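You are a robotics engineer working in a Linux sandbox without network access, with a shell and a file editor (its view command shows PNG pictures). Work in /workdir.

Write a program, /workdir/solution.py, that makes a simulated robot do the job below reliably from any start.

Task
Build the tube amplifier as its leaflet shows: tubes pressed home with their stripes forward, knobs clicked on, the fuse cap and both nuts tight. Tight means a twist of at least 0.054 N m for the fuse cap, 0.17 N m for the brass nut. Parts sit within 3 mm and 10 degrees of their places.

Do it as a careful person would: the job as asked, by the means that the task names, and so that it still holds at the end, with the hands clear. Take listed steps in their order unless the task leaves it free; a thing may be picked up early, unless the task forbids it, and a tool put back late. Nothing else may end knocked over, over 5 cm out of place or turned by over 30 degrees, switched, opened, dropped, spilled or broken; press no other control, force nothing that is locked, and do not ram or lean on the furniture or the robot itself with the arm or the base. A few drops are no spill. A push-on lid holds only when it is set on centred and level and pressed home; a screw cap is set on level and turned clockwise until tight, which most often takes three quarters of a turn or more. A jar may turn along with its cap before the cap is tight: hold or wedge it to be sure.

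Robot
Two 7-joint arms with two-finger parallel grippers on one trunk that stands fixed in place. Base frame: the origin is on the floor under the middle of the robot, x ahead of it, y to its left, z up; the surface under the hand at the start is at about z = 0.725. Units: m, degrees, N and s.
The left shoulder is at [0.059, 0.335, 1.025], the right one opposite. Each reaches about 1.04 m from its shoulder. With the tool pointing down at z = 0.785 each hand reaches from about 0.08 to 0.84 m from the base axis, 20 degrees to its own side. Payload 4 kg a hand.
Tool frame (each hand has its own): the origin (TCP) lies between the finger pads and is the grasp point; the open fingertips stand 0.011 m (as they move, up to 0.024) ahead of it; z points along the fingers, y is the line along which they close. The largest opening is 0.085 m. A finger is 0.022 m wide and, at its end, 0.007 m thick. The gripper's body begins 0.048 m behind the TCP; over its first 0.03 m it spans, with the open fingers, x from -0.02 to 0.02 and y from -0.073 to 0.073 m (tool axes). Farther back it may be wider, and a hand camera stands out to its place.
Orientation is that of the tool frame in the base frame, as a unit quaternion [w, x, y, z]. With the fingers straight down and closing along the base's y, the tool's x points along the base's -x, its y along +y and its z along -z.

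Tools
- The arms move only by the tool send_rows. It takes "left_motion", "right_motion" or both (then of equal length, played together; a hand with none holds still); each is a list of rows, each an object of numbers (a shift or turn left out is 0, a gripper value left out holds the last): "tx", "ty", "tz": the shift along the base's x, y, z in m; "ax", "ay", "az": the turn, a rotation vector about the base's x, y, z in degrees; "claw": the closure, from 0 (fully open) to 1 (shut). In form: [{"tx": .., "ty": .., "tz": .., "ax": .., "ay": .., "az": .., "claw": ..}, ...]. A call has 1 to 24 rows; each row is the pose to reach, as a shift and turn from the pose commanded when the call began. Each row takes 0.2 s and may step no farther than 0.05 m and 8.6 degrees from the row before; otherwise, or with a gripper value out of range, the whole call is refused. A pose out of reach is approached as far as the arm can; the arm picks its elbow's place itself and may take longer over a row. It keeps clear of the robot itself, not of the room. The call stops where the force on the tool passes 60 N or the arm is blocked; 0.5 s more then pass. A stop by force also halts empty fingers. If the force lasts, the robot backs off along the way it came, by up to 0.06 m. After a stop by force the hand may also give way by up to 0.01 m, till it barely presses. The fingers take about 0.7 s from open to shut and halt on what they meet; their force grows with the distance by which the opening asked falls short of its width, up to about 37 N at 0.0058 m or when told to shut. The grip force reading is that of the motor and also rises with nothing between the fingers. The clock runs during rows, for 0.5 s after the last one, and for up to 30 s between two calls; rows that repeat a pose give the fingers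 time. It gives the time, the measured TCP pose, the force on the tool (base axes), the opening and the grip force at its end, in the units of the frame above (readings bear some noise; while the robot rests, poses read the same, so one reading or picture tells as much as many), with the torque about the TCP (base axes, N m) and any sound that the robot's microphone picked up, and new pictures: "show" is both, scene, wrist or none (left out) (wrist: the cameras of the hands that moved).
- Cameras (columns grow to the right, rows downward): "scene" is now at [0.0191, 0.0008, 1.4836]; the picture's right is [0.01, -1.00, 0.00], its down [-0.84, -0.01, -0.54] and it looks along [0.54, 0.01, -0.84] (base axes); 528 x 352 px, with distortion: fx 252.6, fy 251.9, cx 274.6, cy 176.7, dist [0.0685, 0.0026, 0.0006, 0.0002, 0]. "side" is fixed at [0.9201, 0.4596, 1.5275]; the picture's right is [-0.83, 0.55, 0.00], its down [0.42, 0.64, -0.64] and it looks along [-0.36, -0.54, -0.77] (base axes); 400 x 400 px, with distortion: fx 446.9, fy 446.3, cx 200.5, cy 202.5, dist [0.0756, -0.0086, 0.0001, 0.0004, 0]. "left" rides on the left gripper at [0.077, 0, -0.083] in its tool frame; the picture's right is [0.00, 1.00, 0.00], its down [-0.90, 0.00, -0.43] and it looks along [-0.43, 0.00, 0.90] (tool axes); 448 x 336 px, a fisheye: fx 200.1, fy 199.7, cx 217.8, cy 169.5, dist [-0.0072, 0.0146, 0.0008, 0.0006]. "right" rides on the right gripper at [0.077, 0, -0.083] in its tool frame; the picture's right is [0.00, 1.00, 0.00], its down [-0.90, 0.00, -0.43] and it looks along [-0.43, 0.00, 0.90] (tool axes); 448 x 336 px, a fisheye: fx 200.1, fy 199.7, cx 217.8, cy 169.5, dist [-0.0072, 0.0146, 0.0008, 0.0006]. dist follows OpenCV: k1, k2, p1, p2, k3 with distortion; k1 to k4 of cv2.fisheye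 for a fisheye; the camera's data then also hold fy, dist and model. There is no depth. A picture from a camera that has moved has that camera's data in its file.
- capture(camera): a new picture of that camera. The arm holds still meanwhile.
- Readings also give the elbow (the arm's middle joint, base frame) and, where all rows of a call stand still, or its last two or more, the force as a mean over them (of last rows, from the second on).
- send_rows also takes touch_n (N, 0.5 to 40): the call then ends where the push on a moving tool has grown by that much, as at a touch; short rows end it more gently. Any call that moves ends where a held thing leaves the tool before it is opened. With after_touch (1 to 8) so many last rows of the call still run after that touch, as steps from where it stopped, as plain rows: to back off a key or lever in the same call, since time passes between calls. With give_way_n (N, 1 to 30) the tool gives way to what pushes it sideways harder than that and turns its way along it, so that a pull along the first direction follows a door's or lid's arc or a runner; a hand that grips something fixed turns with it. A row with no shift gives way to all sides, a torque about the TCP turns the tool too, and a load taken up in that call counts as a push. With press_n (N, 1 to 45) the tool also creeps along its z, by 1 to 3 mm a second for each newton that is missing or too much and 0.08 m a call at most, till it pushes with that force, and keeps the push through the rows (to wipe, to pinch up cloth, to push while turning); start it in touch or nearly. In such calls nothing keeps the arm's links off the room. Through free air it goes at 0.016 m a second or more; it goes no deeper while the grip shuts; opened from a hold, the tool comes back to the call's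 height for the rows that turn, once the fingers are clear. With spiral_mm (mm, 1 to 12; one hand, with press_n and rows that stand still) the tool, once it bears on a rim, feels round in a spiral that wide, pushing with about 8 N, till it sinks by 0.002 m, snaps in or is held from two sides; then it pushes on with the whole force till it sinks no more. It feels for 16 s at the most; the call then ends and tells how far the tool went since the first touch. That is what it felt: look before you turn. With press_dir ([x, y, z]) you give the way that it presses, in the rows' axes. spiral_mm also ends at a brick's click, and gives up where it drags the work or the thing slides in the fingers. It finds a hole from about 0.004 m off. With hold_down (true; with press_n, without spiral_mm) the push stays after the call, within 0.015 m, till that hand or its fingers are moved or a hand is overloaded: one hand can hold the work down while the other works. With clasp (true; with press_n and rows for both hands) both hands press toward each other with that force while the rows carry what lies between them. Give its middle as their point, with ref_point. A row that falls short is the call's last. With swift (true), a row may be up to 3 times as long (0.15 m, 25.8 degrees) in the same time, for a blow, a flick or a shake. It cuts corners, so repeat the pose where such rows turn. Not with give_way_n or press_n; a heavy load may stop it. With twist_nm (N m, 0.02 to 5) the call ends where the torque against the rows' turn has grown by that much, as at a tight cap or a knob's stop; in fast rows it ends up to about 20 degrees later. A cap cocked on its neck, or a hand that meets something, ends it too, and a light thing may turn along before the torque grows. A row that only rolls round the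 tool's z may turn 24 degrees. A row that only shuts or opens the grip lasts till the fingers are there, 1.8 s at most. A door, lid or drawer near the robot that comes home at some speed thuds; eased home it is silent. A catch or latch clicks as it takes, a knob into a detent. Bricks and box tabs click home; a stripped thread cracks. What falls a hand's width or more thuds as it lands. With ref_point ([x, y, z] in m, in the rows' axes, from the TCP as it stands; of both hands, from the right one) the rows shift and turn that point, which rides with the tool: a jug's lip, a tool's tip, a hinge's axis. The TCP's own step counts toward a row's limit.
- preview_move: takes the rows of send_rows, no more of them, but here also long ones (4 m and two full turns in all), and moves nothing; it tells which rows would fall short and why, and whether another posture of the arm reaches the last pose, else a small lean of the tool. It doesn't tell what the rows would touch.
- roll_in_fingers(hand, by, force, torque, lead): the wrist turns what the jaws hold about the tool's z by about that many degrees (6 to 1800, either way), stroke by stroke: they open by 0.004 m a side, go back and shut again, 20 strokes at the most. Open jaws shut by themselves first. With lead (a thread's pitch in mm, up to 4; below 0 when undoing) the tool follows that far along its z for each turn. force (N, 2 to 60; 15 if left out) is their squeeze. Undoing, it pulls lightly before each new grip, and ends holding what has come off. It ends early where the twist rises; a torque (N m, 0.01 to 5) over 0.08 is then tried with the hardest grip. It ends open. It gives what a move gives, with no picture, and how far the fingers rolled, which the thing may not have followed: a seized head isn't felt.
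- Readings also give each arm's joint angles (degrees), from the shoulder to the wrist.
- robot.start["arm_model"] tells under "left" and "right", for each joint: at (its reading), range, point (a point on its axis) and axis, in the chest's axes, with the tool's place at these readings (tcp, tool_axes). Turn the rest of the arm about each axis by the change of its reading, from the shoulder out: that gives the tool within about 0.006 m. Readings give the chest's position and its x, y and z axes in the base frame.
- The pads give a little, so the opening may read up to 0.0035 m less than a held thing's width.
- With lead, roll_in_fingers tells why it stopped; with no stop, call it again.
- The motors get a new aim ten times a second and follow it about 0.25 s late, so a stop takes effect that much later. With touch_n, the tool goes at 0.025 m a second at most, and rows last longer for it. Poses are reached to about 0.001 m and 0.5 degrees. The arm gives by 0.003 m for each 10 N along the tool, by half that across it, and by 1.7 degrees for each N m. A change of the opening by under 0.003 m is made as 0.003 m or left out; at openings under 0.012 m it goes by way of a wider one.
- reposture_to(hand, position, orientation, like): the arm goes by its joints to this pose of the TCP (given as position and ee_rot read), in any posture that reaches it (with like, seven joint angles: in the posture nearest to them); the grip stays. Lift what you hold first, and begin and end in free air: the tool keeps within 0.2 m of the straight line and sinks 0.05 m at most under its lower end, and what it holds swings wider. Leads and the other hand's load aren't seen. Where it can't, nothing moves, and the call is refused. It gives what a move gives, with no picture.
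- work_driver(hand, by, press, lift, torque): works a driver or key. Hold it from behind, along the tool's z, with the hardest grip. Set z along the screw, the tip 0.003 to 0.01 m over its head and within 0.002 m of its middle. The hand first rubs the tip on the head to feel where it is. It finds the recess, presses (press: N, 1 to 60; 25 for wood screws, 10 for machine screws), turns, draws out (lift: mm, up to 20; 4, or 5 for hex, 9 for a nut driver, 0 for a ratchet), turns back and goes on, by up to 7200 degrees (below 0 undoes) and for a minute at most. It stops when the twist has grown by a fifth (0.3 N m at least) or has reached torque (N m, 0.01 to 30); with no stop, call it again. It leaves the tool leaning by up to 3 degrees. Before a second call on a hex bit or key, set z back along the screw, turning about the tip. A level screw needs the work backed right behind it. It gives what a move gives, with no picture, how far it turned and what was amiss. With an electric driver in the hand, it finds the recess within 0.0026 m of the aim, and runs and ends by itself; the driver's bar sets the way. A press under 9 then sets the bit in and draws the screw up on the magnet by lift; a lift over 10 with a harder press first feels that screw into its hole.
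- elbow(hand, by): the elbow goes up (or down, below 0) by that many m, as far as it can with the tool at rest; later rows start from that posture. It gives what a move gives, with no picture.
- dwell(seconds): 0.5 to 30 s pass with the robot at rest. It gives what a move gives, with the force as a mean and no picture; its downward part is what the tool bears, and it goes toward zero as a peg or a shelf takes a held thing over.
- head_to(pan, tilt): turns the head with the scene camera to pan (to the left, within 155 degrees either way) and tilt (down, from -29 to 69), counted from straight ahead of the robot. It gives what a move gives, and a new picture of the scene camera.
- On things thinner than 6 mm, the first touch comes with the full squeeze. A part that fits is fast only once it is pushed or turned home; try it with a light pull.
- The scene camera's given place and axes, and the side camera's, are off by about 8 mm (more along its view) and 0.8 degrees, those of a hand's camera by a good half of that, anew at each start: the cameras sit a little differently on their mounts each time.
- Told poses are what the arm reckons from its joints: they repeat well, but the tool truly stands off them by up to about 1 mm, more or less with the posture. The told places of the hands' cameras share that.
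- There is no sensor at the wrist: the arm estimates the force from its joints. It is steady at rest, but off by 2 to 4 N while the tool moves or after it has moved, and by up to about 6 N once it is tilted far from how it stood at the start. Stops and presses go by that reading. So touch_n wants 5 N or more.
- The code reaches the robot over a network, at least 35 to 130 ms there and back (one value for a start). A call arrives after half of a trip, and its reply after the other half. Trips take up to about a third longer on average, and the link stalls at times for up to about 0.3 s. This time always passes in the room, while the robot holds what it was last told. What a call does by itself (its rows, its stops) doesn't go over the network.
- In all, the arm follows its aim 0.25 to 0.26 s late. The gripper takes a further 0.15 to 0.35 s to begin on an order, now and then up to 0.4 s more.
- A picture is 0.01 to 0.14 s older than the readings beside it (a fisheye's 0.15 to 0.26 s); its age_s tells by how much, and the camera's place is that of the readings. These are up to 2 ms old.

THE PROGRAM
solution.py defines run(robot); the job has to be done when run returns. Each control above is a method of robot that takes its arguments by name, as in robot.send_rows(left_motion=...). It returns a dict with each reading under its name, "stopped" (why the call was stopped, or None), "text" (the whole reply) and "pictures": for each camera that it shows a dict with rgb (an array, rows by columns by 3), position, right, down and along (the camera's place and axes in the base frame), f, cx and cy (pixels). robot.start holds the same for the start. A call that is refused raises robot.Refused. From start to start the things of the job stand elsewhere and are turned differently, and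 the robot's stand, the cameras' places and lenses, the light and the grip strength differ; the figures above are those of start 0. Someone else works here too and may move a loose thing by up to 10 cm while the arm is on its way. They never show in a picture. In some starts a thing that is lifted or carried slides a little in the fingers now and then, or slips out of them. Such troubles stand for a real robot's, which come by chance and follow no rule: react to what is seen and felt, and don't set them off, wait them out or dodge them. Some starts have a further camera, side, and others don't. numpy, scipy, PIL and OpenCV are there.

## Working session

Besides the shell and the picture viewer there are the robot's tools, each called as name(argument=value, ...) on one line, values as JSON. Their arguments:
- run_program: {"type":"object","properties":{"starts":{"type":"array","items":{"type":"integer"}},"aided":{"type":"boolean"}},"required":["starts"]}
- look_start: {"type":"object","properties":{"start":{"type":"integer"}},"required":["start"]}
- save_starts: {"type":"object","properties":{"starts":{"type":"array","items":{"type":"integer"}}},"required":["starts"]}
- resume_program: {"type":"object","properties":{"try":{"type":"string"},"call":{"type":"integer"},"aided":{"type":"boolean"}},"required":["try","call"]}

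Start 0 reads:
t: 0.0
left_position: [0.4995, 0.2129, 1.0346]
left_ee_rot: [0.0, 0.0, 1.0, 0.0]
left_contact_force: [0.0, 0.0, 0.0]
left_torque: [0.0, 0.0, 0.0]
left_width: 0.085
left_grip_force: 0.1
left_joint angles: [-6.3, 24.1, -32.0, 82.0, 12.8, 77.5, 153.8]
left_elbow: [0.227, 0.3551, 1.4101]
right_position: [0.4927, -0.23, 1.0466]
right_ee_rot: [0.001, 0.0, 1.0, 0.0]
right_contact_force: [0.0, 0.0, 0.0]
right_torque: [0.0, 0.0, 0.0]
right_width: 0.085
right_grip_force: 0.1
right_joint angles: [-26.0, 32.6, -66.4, 81.9, 29.7, 84.5, 140.2]
right_elbow: [0.255, -0.4349, 1.3831]
chest position: [-0.0001, -0.0, 1.0246]
chest axes: [[1.0, 0.0004, 0.0], [-0.0004, 1.0, 0.0], [0.0, 0.0, 1.0]]
head pan, tilt: [0.6, 57.4]
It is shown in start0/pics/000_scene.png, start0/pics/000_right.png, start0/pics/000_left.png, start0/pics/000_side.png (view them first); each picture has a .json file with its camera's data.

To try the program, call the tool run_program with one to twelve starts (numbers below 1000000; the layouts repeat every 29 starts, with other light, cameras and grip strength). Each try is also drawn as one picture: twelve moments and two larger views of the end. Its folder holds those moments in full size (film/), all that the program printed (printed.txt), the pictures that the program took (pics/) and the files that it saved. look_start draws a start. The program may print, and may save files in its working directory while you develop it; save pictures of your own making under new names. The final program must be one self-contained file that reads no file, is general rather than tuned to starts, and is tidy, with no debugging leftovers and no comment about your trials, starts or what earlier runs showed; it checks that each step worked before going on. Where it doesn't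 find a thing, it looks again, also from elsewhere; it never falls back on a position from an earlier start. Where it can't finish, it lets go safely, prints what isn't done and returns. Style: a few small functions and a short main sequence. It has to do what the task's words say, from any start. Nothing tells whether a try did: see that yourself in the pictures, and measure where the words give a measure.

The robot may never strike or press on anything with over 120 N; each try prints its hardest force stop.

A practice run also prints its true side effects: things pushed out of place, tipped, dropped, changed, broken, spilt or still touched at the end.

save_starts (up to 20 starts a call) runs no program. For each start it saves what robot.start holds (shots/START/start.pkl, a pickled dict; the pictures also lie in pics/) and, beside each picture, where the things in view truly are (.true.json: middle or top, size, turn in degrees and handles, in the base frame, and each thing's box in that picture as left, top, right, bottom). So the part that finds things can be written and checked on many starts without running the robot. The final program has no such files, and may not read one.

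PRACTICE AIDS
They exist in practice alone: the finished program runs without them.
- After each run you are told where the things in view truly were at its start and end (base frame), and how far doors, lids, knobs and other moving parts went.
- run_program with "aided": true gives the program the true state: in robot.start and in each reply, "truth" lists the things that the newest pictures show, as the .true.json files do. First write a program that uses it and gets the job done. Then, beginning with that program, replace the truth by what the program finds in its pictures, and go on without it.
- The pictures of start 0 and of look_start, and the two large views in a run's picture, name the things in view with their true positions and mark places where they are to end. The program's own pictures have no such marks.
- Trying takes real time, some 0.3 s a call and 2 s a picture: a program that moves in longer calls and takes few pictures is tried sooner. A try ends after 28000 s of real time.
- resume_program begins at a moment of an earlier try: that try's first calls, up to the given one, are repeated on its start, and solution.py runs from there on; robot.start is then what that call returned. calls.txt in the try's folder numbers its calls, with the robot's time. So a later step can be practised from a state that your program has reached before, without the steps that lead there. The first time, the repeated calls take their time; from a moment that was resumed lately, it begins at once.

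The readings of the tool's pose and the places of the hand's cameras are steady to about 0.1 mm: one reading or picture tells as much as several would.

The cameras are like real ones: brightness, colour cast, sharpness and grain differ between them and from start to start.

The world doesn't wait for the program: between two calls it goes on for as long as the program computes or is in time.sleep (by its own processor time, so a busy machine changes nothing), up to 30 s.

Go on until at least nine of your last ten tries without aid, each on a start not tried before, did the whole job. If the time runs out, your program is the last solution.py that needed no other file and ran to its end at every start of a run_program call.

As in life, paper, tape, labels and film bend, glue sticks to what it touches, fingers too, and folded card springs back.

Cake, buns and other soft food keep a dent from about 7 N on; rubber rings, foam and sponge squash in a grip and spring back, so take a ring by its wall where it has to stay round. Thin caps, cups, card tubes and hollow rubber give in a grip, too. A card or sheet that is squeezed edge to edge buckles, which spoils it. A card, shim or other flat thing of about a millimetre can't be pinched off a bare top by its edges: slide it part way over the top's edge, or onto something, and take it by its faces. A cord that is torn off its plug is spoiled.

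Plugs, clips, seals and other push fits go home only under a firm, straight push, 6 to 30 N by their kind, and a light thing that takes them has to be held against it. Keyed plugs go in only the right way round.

```bash
cd /workdir; ls -laR . | head -50; cat start0/pics/*.json; nproc; free -g; python3 -c "import cv2, scipy, numpy; print(cv2.__version__, scipy.__version__, numpy.__version__)"; python3 --version
```

```text
.:
total 16
drwxr-xr-x  4 agent agent 4096 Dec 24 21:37 .
drwxr-xr-x 22 root  root  4096 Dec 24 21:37 ..
drwxr-xr-x  2 agent agent 4096 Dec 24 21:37 pics
drwxr-xr-x  3 agent agent 4096 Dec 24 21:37 start0

./pics:
total 8
drwxr-xr-x 2 agent agent 4096 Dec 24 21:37 .
drwxr-xr-x 4 agent agent 4096 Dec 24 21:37 ..

./start0:
total 12
drwxr-xr-x 3 agent agent 4096 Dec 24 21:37 .
drwxr-xr-x 4 agent agent 4096 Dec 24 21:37 ..
drwxr-xr-x 2 agent agent 4096 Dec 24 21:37 pics

./start0/pics:
total 1032
drwxr-xr-x 2 agent agent   4096 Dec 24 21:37 .
drwxr-xr-x 3 agent agent   4096 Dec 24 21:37 ..
-rw-r--r-- 1 agent agent    272 Jan  1  1970 000_left.json
-rw-r--r-- 1 agent agent 255199 Jan  1  1970 000_left.png
-rw-r--r-- 1 agent agent    271 Jan  1  1970 000_right.json
-rw-r--r-- 1 agent agent 233088 Jan  1  1970 000_right.png
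-rw-r--r-- 1 agent agent    272 Jan  1  1970 000_scene.json
-rw-r--r-- 1 agent agent 288640 Jan  1  1970 000_scene.png
-rw-r--r-- 1 agent agent    274 Jan  1  1970 000_side.json
-rw-r--r-- 1 agent agent 249198 Jan  1  1970 000_side.png
{"position": [0.4219, 0.2126, 1.1173], "right": [0.0004, 1.0, -0.0013], "down": [0.9024, 0.0002, 0.4309], "along": [0.4309, -0.0013, -0.9024], "f": 200.1, "cx": 217.8, "cy": 169.5, "fy": 199.7, "dist": [-0.0072, 0.0146, 0.0008, 0.0006], "model": "fisheye", "age_s": 0.203}{"position": [0.4148, -0.2298, 1.1287], "right": [0.0001, 1.0, -0.0006], "down": [0.902, 0.0002, 0.4319], "along": [0.4319, -0.0006, -0.902], "f": 200.1, "cx": 217.8, "cy": 169.5, "fy": 199.7, "dist": [-0.0072, 0.0146, 0.0008, 0.0006], "model": "fisheye", "age_s": 0.187}{"position": [0.0191, 0.0008, 1.4836], "right": [0.011, -0.9999, 0.0], "down": [-0.8429, -0.0093, -0.538], "along": [0.538, 0.0059, -0.8429], "f": 252.6, "cx": 274.6, "cy": 176.7, "fy": 251.9, "dist": [0.0685, 0.0026, 0.0006, 0.0002, 0], "model": "radial", "age_s": 0.048}{"position": [0.9201, 0.4596, 1.5275], "right": [-0.8324, 0.5541, 0.0], "down": [0.4239, 0.6368, -0.644], "along": [-0.3569, -0.5361, -0.765], "f": 446.9, "cx": 200.5, "cy": 202.5, "fy": 446.3, "dist": [0.0756, -0.0086, 0.0001, 0.0004, 0], "model": "radial", "age_s": 0.033}2
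               total        used        free      shared  buff/cache   available
Mem:               3           0           3           0           0           3
Swap:              0           0           0
4.12.0 1.16.1 2.3.5
Python 3.13.15
```

View /workdir/start0/pics/000_scene.png

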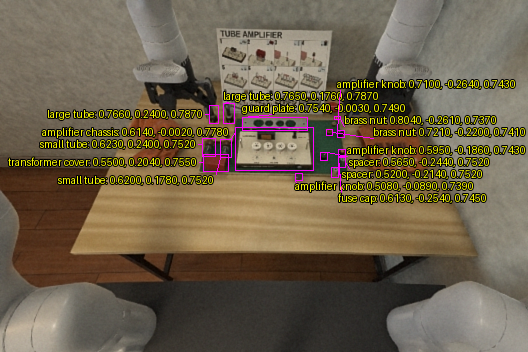

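View /workdir/start0/pics/000_right.png

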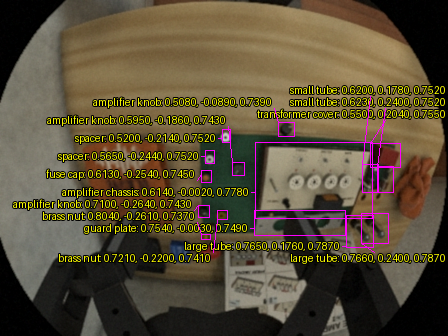

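View /workdir/start0/pics/000_left.png

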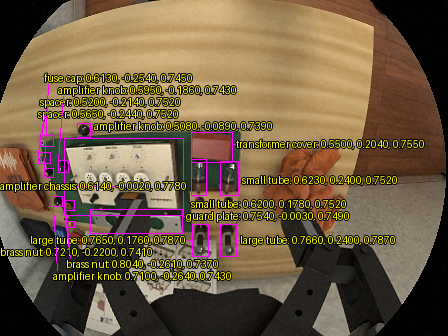

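View /workdir/start0/pics/000_side.png

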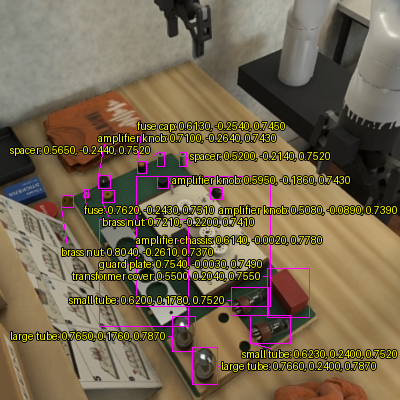

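save_starts(starts=[0,1,2,3,4,5,6,7,8,9,10,11,12,13,14,15,16,17,18,19])

```text
shots/0: start.pkl, pics/000_scene.true.json, pics/000_right.true.json, pics/000_left.true.json, pics/000_side.true.json
shots/1: start.pkl, pics/000_scene.true.json, pics/000_right.true.json, pics/000_left.true.json, pics/000_side.true.json
shots/2: start.pkl, pics/000_scene.true.json, pics/000_right.true.json, pics/000_left.true.json, pics/000_side.true.json
shots/3: start.pkl, pics/000_scene.true.json, pics/000_right.true.json, pics/000_left.true.json, pics/000_side.true.json
shots/4: start.pkl, pics/000_scene.true.json, pics/000_right.true.json, pics/000_left.true.json, pics/000_side.true.json
shots/5: start.pkl, pics/000_scene.true.json, pics/000_right.true.json, pics/000_left.true.json, pics/000_side.true.json
shots/6: start.pkl, pics/000_scene.true.json, pics/000_right.true.json, pics/000_left.true.json, pics/000_side.true.json
shots/7: start.pkl, pics/000_scene.true.json, pics/000_right.true.json, pics/000_left.true.json, pics/000_side.true.json
shots/8: start.pkl, pics/000_scene.true.json, pics/000_right.true.json, pics/000_left.true.json, pics/000_side.true.json
shots/9: start.pkl, pics/000_scene.true.json, pics/000_right.true.json, pics/000_left.true.json, pics/000_side.true.json
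shots/10: start.pkl, pics/000_scene.true.json, pics/000_right.true.json, pics/000_left.true.json, pics/000_side.true.json
shots/11: start.pkl, pics/000_scene.true.json, pics/000_right.true.json, pics/000_left.true.json, pics/000_side.true.json
shots/12: start.pkl, pics/000_scene.true.json, pics/000_right.true.json, pics/000_left.true.json, pics/000_side.true.json
shots/13: start.pkl, pics/000_scene.true.json, pics/000_right.true.json, pics/000_left.true.json, pics/000_side.true.json
shots/14: start.pkl, pics/000_scene.true.json, pics/000_right.true.json, pics/000_left.true.json, pics/000_side.true.json
shots/15: start.pkl, pics/000_scene.true.json, pics/000_right.true.json, pics/000_left.true.json, pics/000_side.true.json
shots/16: start.pkl, pics/000_scene.true.json, pics/000_right.true.json, pics/000_left.true.json, pics/000_side.true.json
shots/17: start.pkl, pics/000_scene.true.json, pics/000_right.true.json, pics/000_left.true.json, pics/000_side.true.json
shots/18: start.pkl, pics/000_scene.true.json, pics/000_right.true.json, pics/000_left.true.json, pics/000_side.true.json
shots/19: start.pkl, pics/000_scene.true.json, pics/000_right.true.json, pics/000_left.true.json, pics/000_side.true.json
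```

```bash
cd /workdir; ls shots/0 shots/0/pics; cat shots/0/pics/000_scene.true.json; echo; python3 -c "
import pickle
d=pickle.load(open('shots/0/start.pkl','rb'))
for k,v in d.items():
    if k=='pictures':
        for c,p in v.items(): print(c,{a:(b if a!='rgb' else b.shape) for a,b in p.items()})
    else: print(k,':',v)
"
```

```text
shots/0:
pics
start.pkl

shots/0/pics:
000_left.json
000_left.png
000_left.true.json
000_right.json
000_right.png
000_right.true.json
000_scene.json
000_scene.png
000_scene.true.json
000_side.json
000_side.png
000_side.true.json
{"time_s": 0.0, "things": [{"name": "amplifier chassis", "centre": [0.614, -0.002, 0.778], "size": [0.274, 0.152, 0.086], "yaw": -90.0, "tilt": 0, "foot_top_z": [0.735, 0.821], "box": [235, 127, 313, 170]}, {"name": "transformer cover", "centre": [0.55, 0.204, 0.755], "size": [0.074, 0.042, 0.04], "yaw": 84.0, "tilt": 0, "foot_top_z": [0.735, 0.775], "box": [203, 154, 228, 171]}, {"name": "fuse", "centre": [0.762, -0.243, 0.751], "size": [0.006, 0.006, 0.032], "yaw": -90.0, "tilt": 0, "foot_top_z": [0.735, 0.767]}, {"name": "guard plate", "centre": [0.754, -0.003, 0.749], "size": [0.258, 0.056, 0.005], "yaw": -90.0, "tilt": 0, "foot_top_z": [0.747, 0.752], "box": [242, 117, 307, 130]}, {"name": "spacer", "centre": [0.565, -0.244, 0.752], "size": [0.015, 0.015, 0.034], "yaw": 119.0, "tilt": 0, "foot_top_z": [0.735, 0.769], "box": [338, 157, 345, 167]}, {"name": "spacer", "centre": [0.52, -0.214, 0.752], "size": [0.015, 0.015, 0.034], "yaw": -91.0, "tilt": 0, "foot_top_z": [0.735, 0.769], "box": [331, 167, 338, 177]}, {"name": "large tube", "centre": [0.766, 0.24, 0.787], "size": [0.038, 0.038, 0.098], "yaw": -90.0, "tilt": 0, "foot_top_z": [0.738, 0.836], "box": [209, 105, 218, 123]}, {"name": "large tube", "centre":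 [0.765, 0.176, 0.787], "size": [0.038, 0.038, 0.098], "yaw": -90.0, "tilt": 0, "foot_top_z": [0.738, 0.836], "box": [223, 103, 234, 123]}, {"name": "small tube", "centre": [0.623, 0.24, 0.752], "size": [0.032, 0.032, 0.077], "yaw": 172.0, "tilt": 95, "foot_top_z": [0.733, 0.771], "box": [202, 138, 215, 156]}, {"name": "small tube", "centre": [0.62, 0.178, 0.752], "size": [0.032, 0.032, 0.077], "yaw": 177.0, "tilt": 95, "foot_top_z": [0.733, 0.771], "box": [220, 139, 231, 157]}, {"name": "brass nut", "centre": [0.721, -0.22, 0.741], "size": [0.022, 0.022, 0.012], "yaw": -43.0, "tilt": 0, "foot_top_z": [0.735, 0.747], "box": [326, 129, 332, 135]}, {"name": "brass nut", "centre": [0.804, -0.261, 0.737], "size": [0.022, 0.022, 0.012], "yaw": 131.0, "tilt": 40, "foot_top_z": [0.722, 0.752], "box": [334, 116, 340, 119]}, {"name": "amplifier knob", "centre": [0.595, -0.186, 0.743], "size": [0.024, 0.024, 0.017], "yaw": -125.0, "tilt": 0, "foot_top_z": [0.735, 0.752], "box": [320, 152, 327, 160]}, {"name": "amplifier knob", "centre": [0.508, -0.089, 0.739], "size": [0.024, 0.024, 0.017], "yaw": 14.0, "tilt": 32, "foot_top_z": [0.724, 0.753], "box": [295, 173, 302, 180]}, {"name": "amplifier knob", "centre": [0.71, -0.264, 0.743], "size": [0.024, 0.024, 0.017], "yaw": -21.0, "tilt": 0, "foot_top_z": [0.735, 0.752], "box": [337, 130, 344, 137]}, {"name": "fuse cap", "centre": [0.613, -0.254, 0.745], "size": [0.02, 0.02, 0.02], "yaw": 76.0, "tilt": 0, "foot_top_z": [0.735, 0.755], "box": [338, 149, 345, 156]}]}
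stopped : None
text : t: 0.0
left_position: [0.4995, 0.2129, 1.0346]
left_ee_rot: [0.0, 0.0, 1.0, 0.0]
left_contact_force: [0.0, 0.0, 0.0]
left_torque: [0.0, 0.0, 0.0]
left_width: 0.085
left_grip_force: 0.1
left_joint angles: [-6.3, 24.1, -32.0, 82.0, 12.8, 77.5, 153.8]
left_elbow: [0.227, 0.3551, 1.4101]
right_position: [0.4927, -0.23, 1.0466]
right_ee_rot: [0.001, 0.0, 1.0, 0.0]
right_contact_force: [0.0, 0.0, 0.0]
right_torque: [0.0, 0.0, 0.0]
right_width: 0.085
right_grip_force: 0.1
right_joint angles: [-26.0, 32.6, -66.4, 81.9, 29.7, 84.5, 140.2]
right_elbow: [0.255, -0.4349, 1.3831]
chest position: [-0.0001, -0.0, 1.0246]
chest axes: [[1.0, 0.0004, 0.0], [-0.0004, 1.0, 0.0], [0.0, 0.0, 1.0]]
head pan, tilt: [0.6, 57.4]
t : 0.0
left_position : [0.4995, 0.2129, 1.0346]
left_ee_rot : [0.0, 0.0, 1.0, 0.0]
left_contact_force : [0.0, 0.0, 0.0]
left_torque : [0.0, 0.0, 0.0]
left_width : 0.085
left_grip_force : 0.1
left_joint angles : [-6.3, 24.1, -32.0, 82.0, 12.8, 77.5, 153.8]
left_elbow : [0.227, 0.3551, 1.4101]
right_position : [0.4927, -0.23, 1.0466]
right_ee_rot : [0.001, 0.0, 1.0, 0.0]
right_contact_force : [0.0, 0.0, 0.0]
right_torque : [0.0, 0.0, 0.0]
right_width : 0.085
right_grip_force : 0.1
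right_joint angles : [-26.0, 32.6, -66.4, 81.9, 29.7, 84.5, 140.2]
right_elbow : [0.255, -0.4349, 1.3831]
chest position : [-0.0001, -0.0, 1.0246]
chest axes : [[1.0, 0.0004, 0.0], [-0.0004, 1.0, 0.0], [0.0, 0.0, 1.0]]
head pan, tilt : [0.6, 57.4]
scene {'position': array([1.9100e-02, 8.0000e-04, 1.4836e+00]), 'right': array([ 0.011 , -0.9999,  0.    ]), 'down': array([-0.8429, -0.0093, -0.538 ]), 'along': array([ 0.538 ,  0.0059, -0.8429]), 'f': 252.6, 'cx': 274.6, 'cy': 176.7, 'fy': 251.9, 'dist': array([0.0685, 0.0026, 0.0006, 0.0002, 0.    ]), 'model': 'radial', 'age_s': 0.048, 'rgb': (352, 528, 3)}
right {'position': array([ 0.4148, -0.2298,  1.1287]), 'right': array([ 1.e-04,  1.e+00, -6.e-04]), 'down': array([9.020e-01, 2.000e-04, 4.319e-01]), 'along': array([ 4.319e-01, -6.000e-04, -9.020e-01]), 'f': 200.1, 'cx': 217.8, 'cy': 169.5, 'fy': 199.7, 'dist': array([-0.0072,  0.0146,  0.0008,  0.0006]), 'model': 'fisheye', 'age_s': 0.187, 'rgb': (336, 448, 3)}
left {'position': array([0.4219, 0.2126, 1.1173]), 'right': array([ 4.0e-04,  1.0e+00, -1.3e-03]), 'down': array([9.024e-01, 2.000e-04, 4.309e-01]), 'along': array([ 0.4309, -0.0013, -0.9024]), 'f': 200.1, 'cx': 217.8, 'cy': 169.5, 'fy': 199.7, 'dist': array([-0.0072,  0.0146,  0.0008,  0.0006]), 'model': 'fisheye', 'age_s': 0.203, 'rgb': (336, 448, 3)}
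side {'position': array([0.9201, 0.4596, 1.5275]), 'right': array([-0.8324,  0.5541,  0.    ]), 'down': array([ 0.4239,  0.6368, -0.644 ]), 'along': array([-0.3569, -0.5361, -0.765 ]), 'f': 446.9, 'cx': 200.5, 'cy': 202.5, 'fy': 446.3, 'dist': array([ 0.0756, -0.0086,  0.0001,  0.0004,  0.    ]), 'model': 'radial', 'age_s': 0.033, 'rgb': (400, 400, 3)}
arm_model : {'left': {'at': [-6.28, 24.08, -32.04, 82.01, 12.78, 77.54, 153.77], 'range': [[-175.0, 175.0], [-126.0, 126.0], [-175.0, 175.0], [2.0, 145.0], [-175.0, 175.0], [-117.0, 117.0], [-175.0, 175.0]], 'point': [[0.06, 0.33, -0.1284], [0.0594, 0.3353, 0.0], [0.144, 0.3511, 0.1921], [0.2269, 0.3547, 0.3855], [0.4069, 0.259, 0.342], [0.4996, 0.213, 0.3191], [0.4995, 0.2128, 0.1517]], 'axis': [[0.0, 0.0, -1.0], [-0.1093, 0.994, 0.0], [0.4056, 0.0446, 0.913], [0.3887, 0.8956, -0.2164], [0.8757, -0.4322, -0.2156], [0.4425, 0.8968, -0.0005], [-0.0001, -0.0005, -1.0]], 'slides': [False, False, False, False, False, False, False], 'tcp': [0.4995, 0.2127, 0.0096], 'tool_axes': [[-1.0, 0.0006, 0.0001], [0.0006, 1.0, -0.0005], [-0.0001, -0.0005, -1.0]]}, 'right': {'at': [-25.95, 32.56, -66.45, 81.91, 29.73, 84.51, 140.2], 'range': [[-175.0, 175.0], [-126.0, 126.0], [-175.0, 175.0], [2.0, 145.0], [-175.0, 175.0], [-117.0, 117.0], [-175.0, 175.0]], 'point': [[0.06, -0.33, -0.1284], [0.0576, -0.3348, 0.0], [0.1567, -0.3901, 0.1773], [0.2551, -0.4352, 0.3578], [0.4113, -0.298, 0.3413], [0.4922, -0.2304, 0.3313], [0.4923, -0.2301, 0.1638]], 'axis': [[0.0, 0.0, 1.0], [0.4376, 0.8992, 0.0], [-0.4839, 0.2355, -0.8429], [-0.5199, 0.6974, 0.4933], [-0.765, -0.637, 0.0943], [-0.6399, 0.7684, -0.0004], [-0.0012, -0.0005, 1.0]], 'slides': [False, False, False, False, False, False, False], 'tcp': [0.4925, -0.2301, 0.0218], 'tool_axes': [[-1.0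, 0.0002, -0.0012], [0.0002, 1.0, 0.0005], [0.0012, 0.0005, -1.0]]}}
```

save_starts(starts=[20,21,22,23,24,25,26,27,28])

```text
shots/20: start.pkl, pics/000_scene.true.json, pics/000_right.true.json, pics/000_left.true.json, pics/000_side.true.json
shots/21: start.pkl, pics/000_scene.true.json, pics/000_right.true.json, pics/000_left.true.json, pics/000_side.true.json
shots/22: start.pkl, pics/000_scene.true.json, pics/000_right.true.json, pics/000_left.true.json, pics/000_side.true.json
shots/23: start.pkl, pics/000_scene.true.json, pics/000_right.true.json, pics/000_left.true.json, pics/000_side.true.json
shots/24: start.pkl, pics/000_scene.true.json, pics/000_right.true.json, pics/000_left.true.json, pics/000_side.true.json
shots/25: start.pkl, pics/000_scene.true.json, pics/000_right.true.json, pics/000_left.true.json, pics/000_side.true.json
shots/26: start.pkl, pics/000_scene.true.json, pics/000_right.true.json, pics/000_left.true.json, pics/000_side.true.json
shots/27: start.pkl, pics/000_scene.true.json, pics/000_right.true.json, pics/000_left.true.json, pics/000_side.true.json
shots/28: start.pkl, pics/000_scene.true.json, pics/000_right.true.json, pics/000_left.true.json, pics/000_side.true.json
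```

```bash
cd /workdir; mkdir -p v; cat > up.py <<'E'
import sys,cv2
# up.py in out scale [x0 y0 x1 y1]
im=cv2.imread(sys.argv[1]); s=float(sys.argv[3])
if len(sys.argv)>4:
    x0,y0,x1,y1=map(int,sys.argv[4:8]); im=im[y0:y1,x0:x1]
cv2.imwrite(sys.argv[2],cv2.resize(im,None,fx=s,fy=s,interpolation=cv2.INTER_CUBIC))
E
python3 up.py shots/0/pics/000_scene.png v/a.png 6 185 15 385 195
python3 up.py shots/0/pics/000_side.png v/b.png 3
python3 up.py shots/0/pics/000_right.png v/c.png 3
python3 up.py shots/0/pics/000_left.png v/d.png 3
python3 - <<'E'
import json
for s in range(29):
    t=json.load(open(f'shots/{s}/pics/000_scene.true.json'))
    print(s)
    for th in t['things']:
        print('   ',th['name'],th['centre'],th['size'],th['yaw'],th['tilt'])
    if s>3: break
E
```

```text
0
    amplifier chassis [0.614, -0.002, 0.778] [0.274, 0.152, 0.086] -90.0 0
    transformer cover [0.55, 0.204, 0.755] [0.074, 0.042, 0.04] 84.0 0
    fuse [0.762, -0.243, 0.751] [0.006, 0.006, 0.032] -90.0 0
    guard plate [0.754, -0.003, 0.749] [0.258, 0.056, 0.005] -90.0 0
    spacer [0.565, -0.244, 0.752] [0.015, 0.015, 0.034] 119.0 0
    spacer [0.52, -0.214, 0.752] [0.015, 0.015, 0.034] -91.0 0
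    large tube [0.766, 0.24, 0.787] [0.038, 0.038, 0.098] -90.0 0
    large tube [0.765, 0.176, 0.787] [0.038, 0.038, 0.098] -90.0 0
    small tube [0.623, 0.24, 0.752] [0.032, 0.032, 0.077] 172.0 95
    small tube [0.62, 0.178, 0.752] [0.032, 0.032, 0.077] 177.0 95
    brass nut [0.721, -0.22, 0.741] [0.022, 0.022, 0.012] -43.0 0
    brass nut [0.804, -0.261, 0.737] [0.022, 0.022, 0.012] 131.0 40
    amplifier knob [0.595, -0.186, 0.743] [0.024, 0.024, 0.017] -125.0 0
    amplifier knob [0.508, -0.089, 0.739] [0.024, 0.024, 0.017] 14.0 32
    amplifier knob [0.71, -0.264, 0.743] [0.024, 0.024, 0.017] -21.0 0
    fuse cap [0.613, -0.254, 0.745] [0.02, 0.02, 0.02] 76.0 0
1
    amplifier chassis [0.613, 0.052, 0.778] [0.274, 0.152, 0.086] -90.0 0
    transformer cover [0.603, 0.293, 0.755] [0.074, 0.042, 0.04] 8.0 0
    guard plate [0.753, 0.052, 0.749] [0.258, 0.056, 0.005] -90.0 0
    spacer [0.629, -0.175, 0.752] [0.015, 0.015, 0.034] 20.0 0
    spacer [0.506, -0.032, 0.742] [0.015, 0.015, 0.034] 11.0 0
    large tube [0.792, 0.39, 0.744] [0.038, 0.038, 0.098] 81.0 90
    large tube [0.763, 0.231, 0.787] [0.038, 0.038, 0.098] -90.0 0
    small tube [0.508, 0.332, 0.74] [0.032, 0.032, 0.077] -45.0 92
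    small tube [0.678, 0.231, 0.776] [0.032, 0.032, 0.077] -90.0 0
    brass nut [0.67, -0.143, 0.741] [0.022, 0.022, 0.012] -118.0 0
    brass nut [0.771, -0.148, 0.741] [0.022, 0.022, 0.012] -148.0 0
    amplifier knob [0.622, -0.228, 0.739] [0.024, 0.024, 0.017] -31.0 35
    amplifier knob [0.575, -0.209, 0.743] [0.024, 0.024, 0.017] 104.0 0
    amplifier knob [0.685, -0.24, 0.737] [0.024, 0.024, 0.017] -21.0 93
    fuse cap [0.614, -0.109, 0.745] [0.02, 0.02, 0.02] 89.0 0Traceback (most recent call last):
  File "<stdin>", line 6, in <module>
KeyError: 'size'
```

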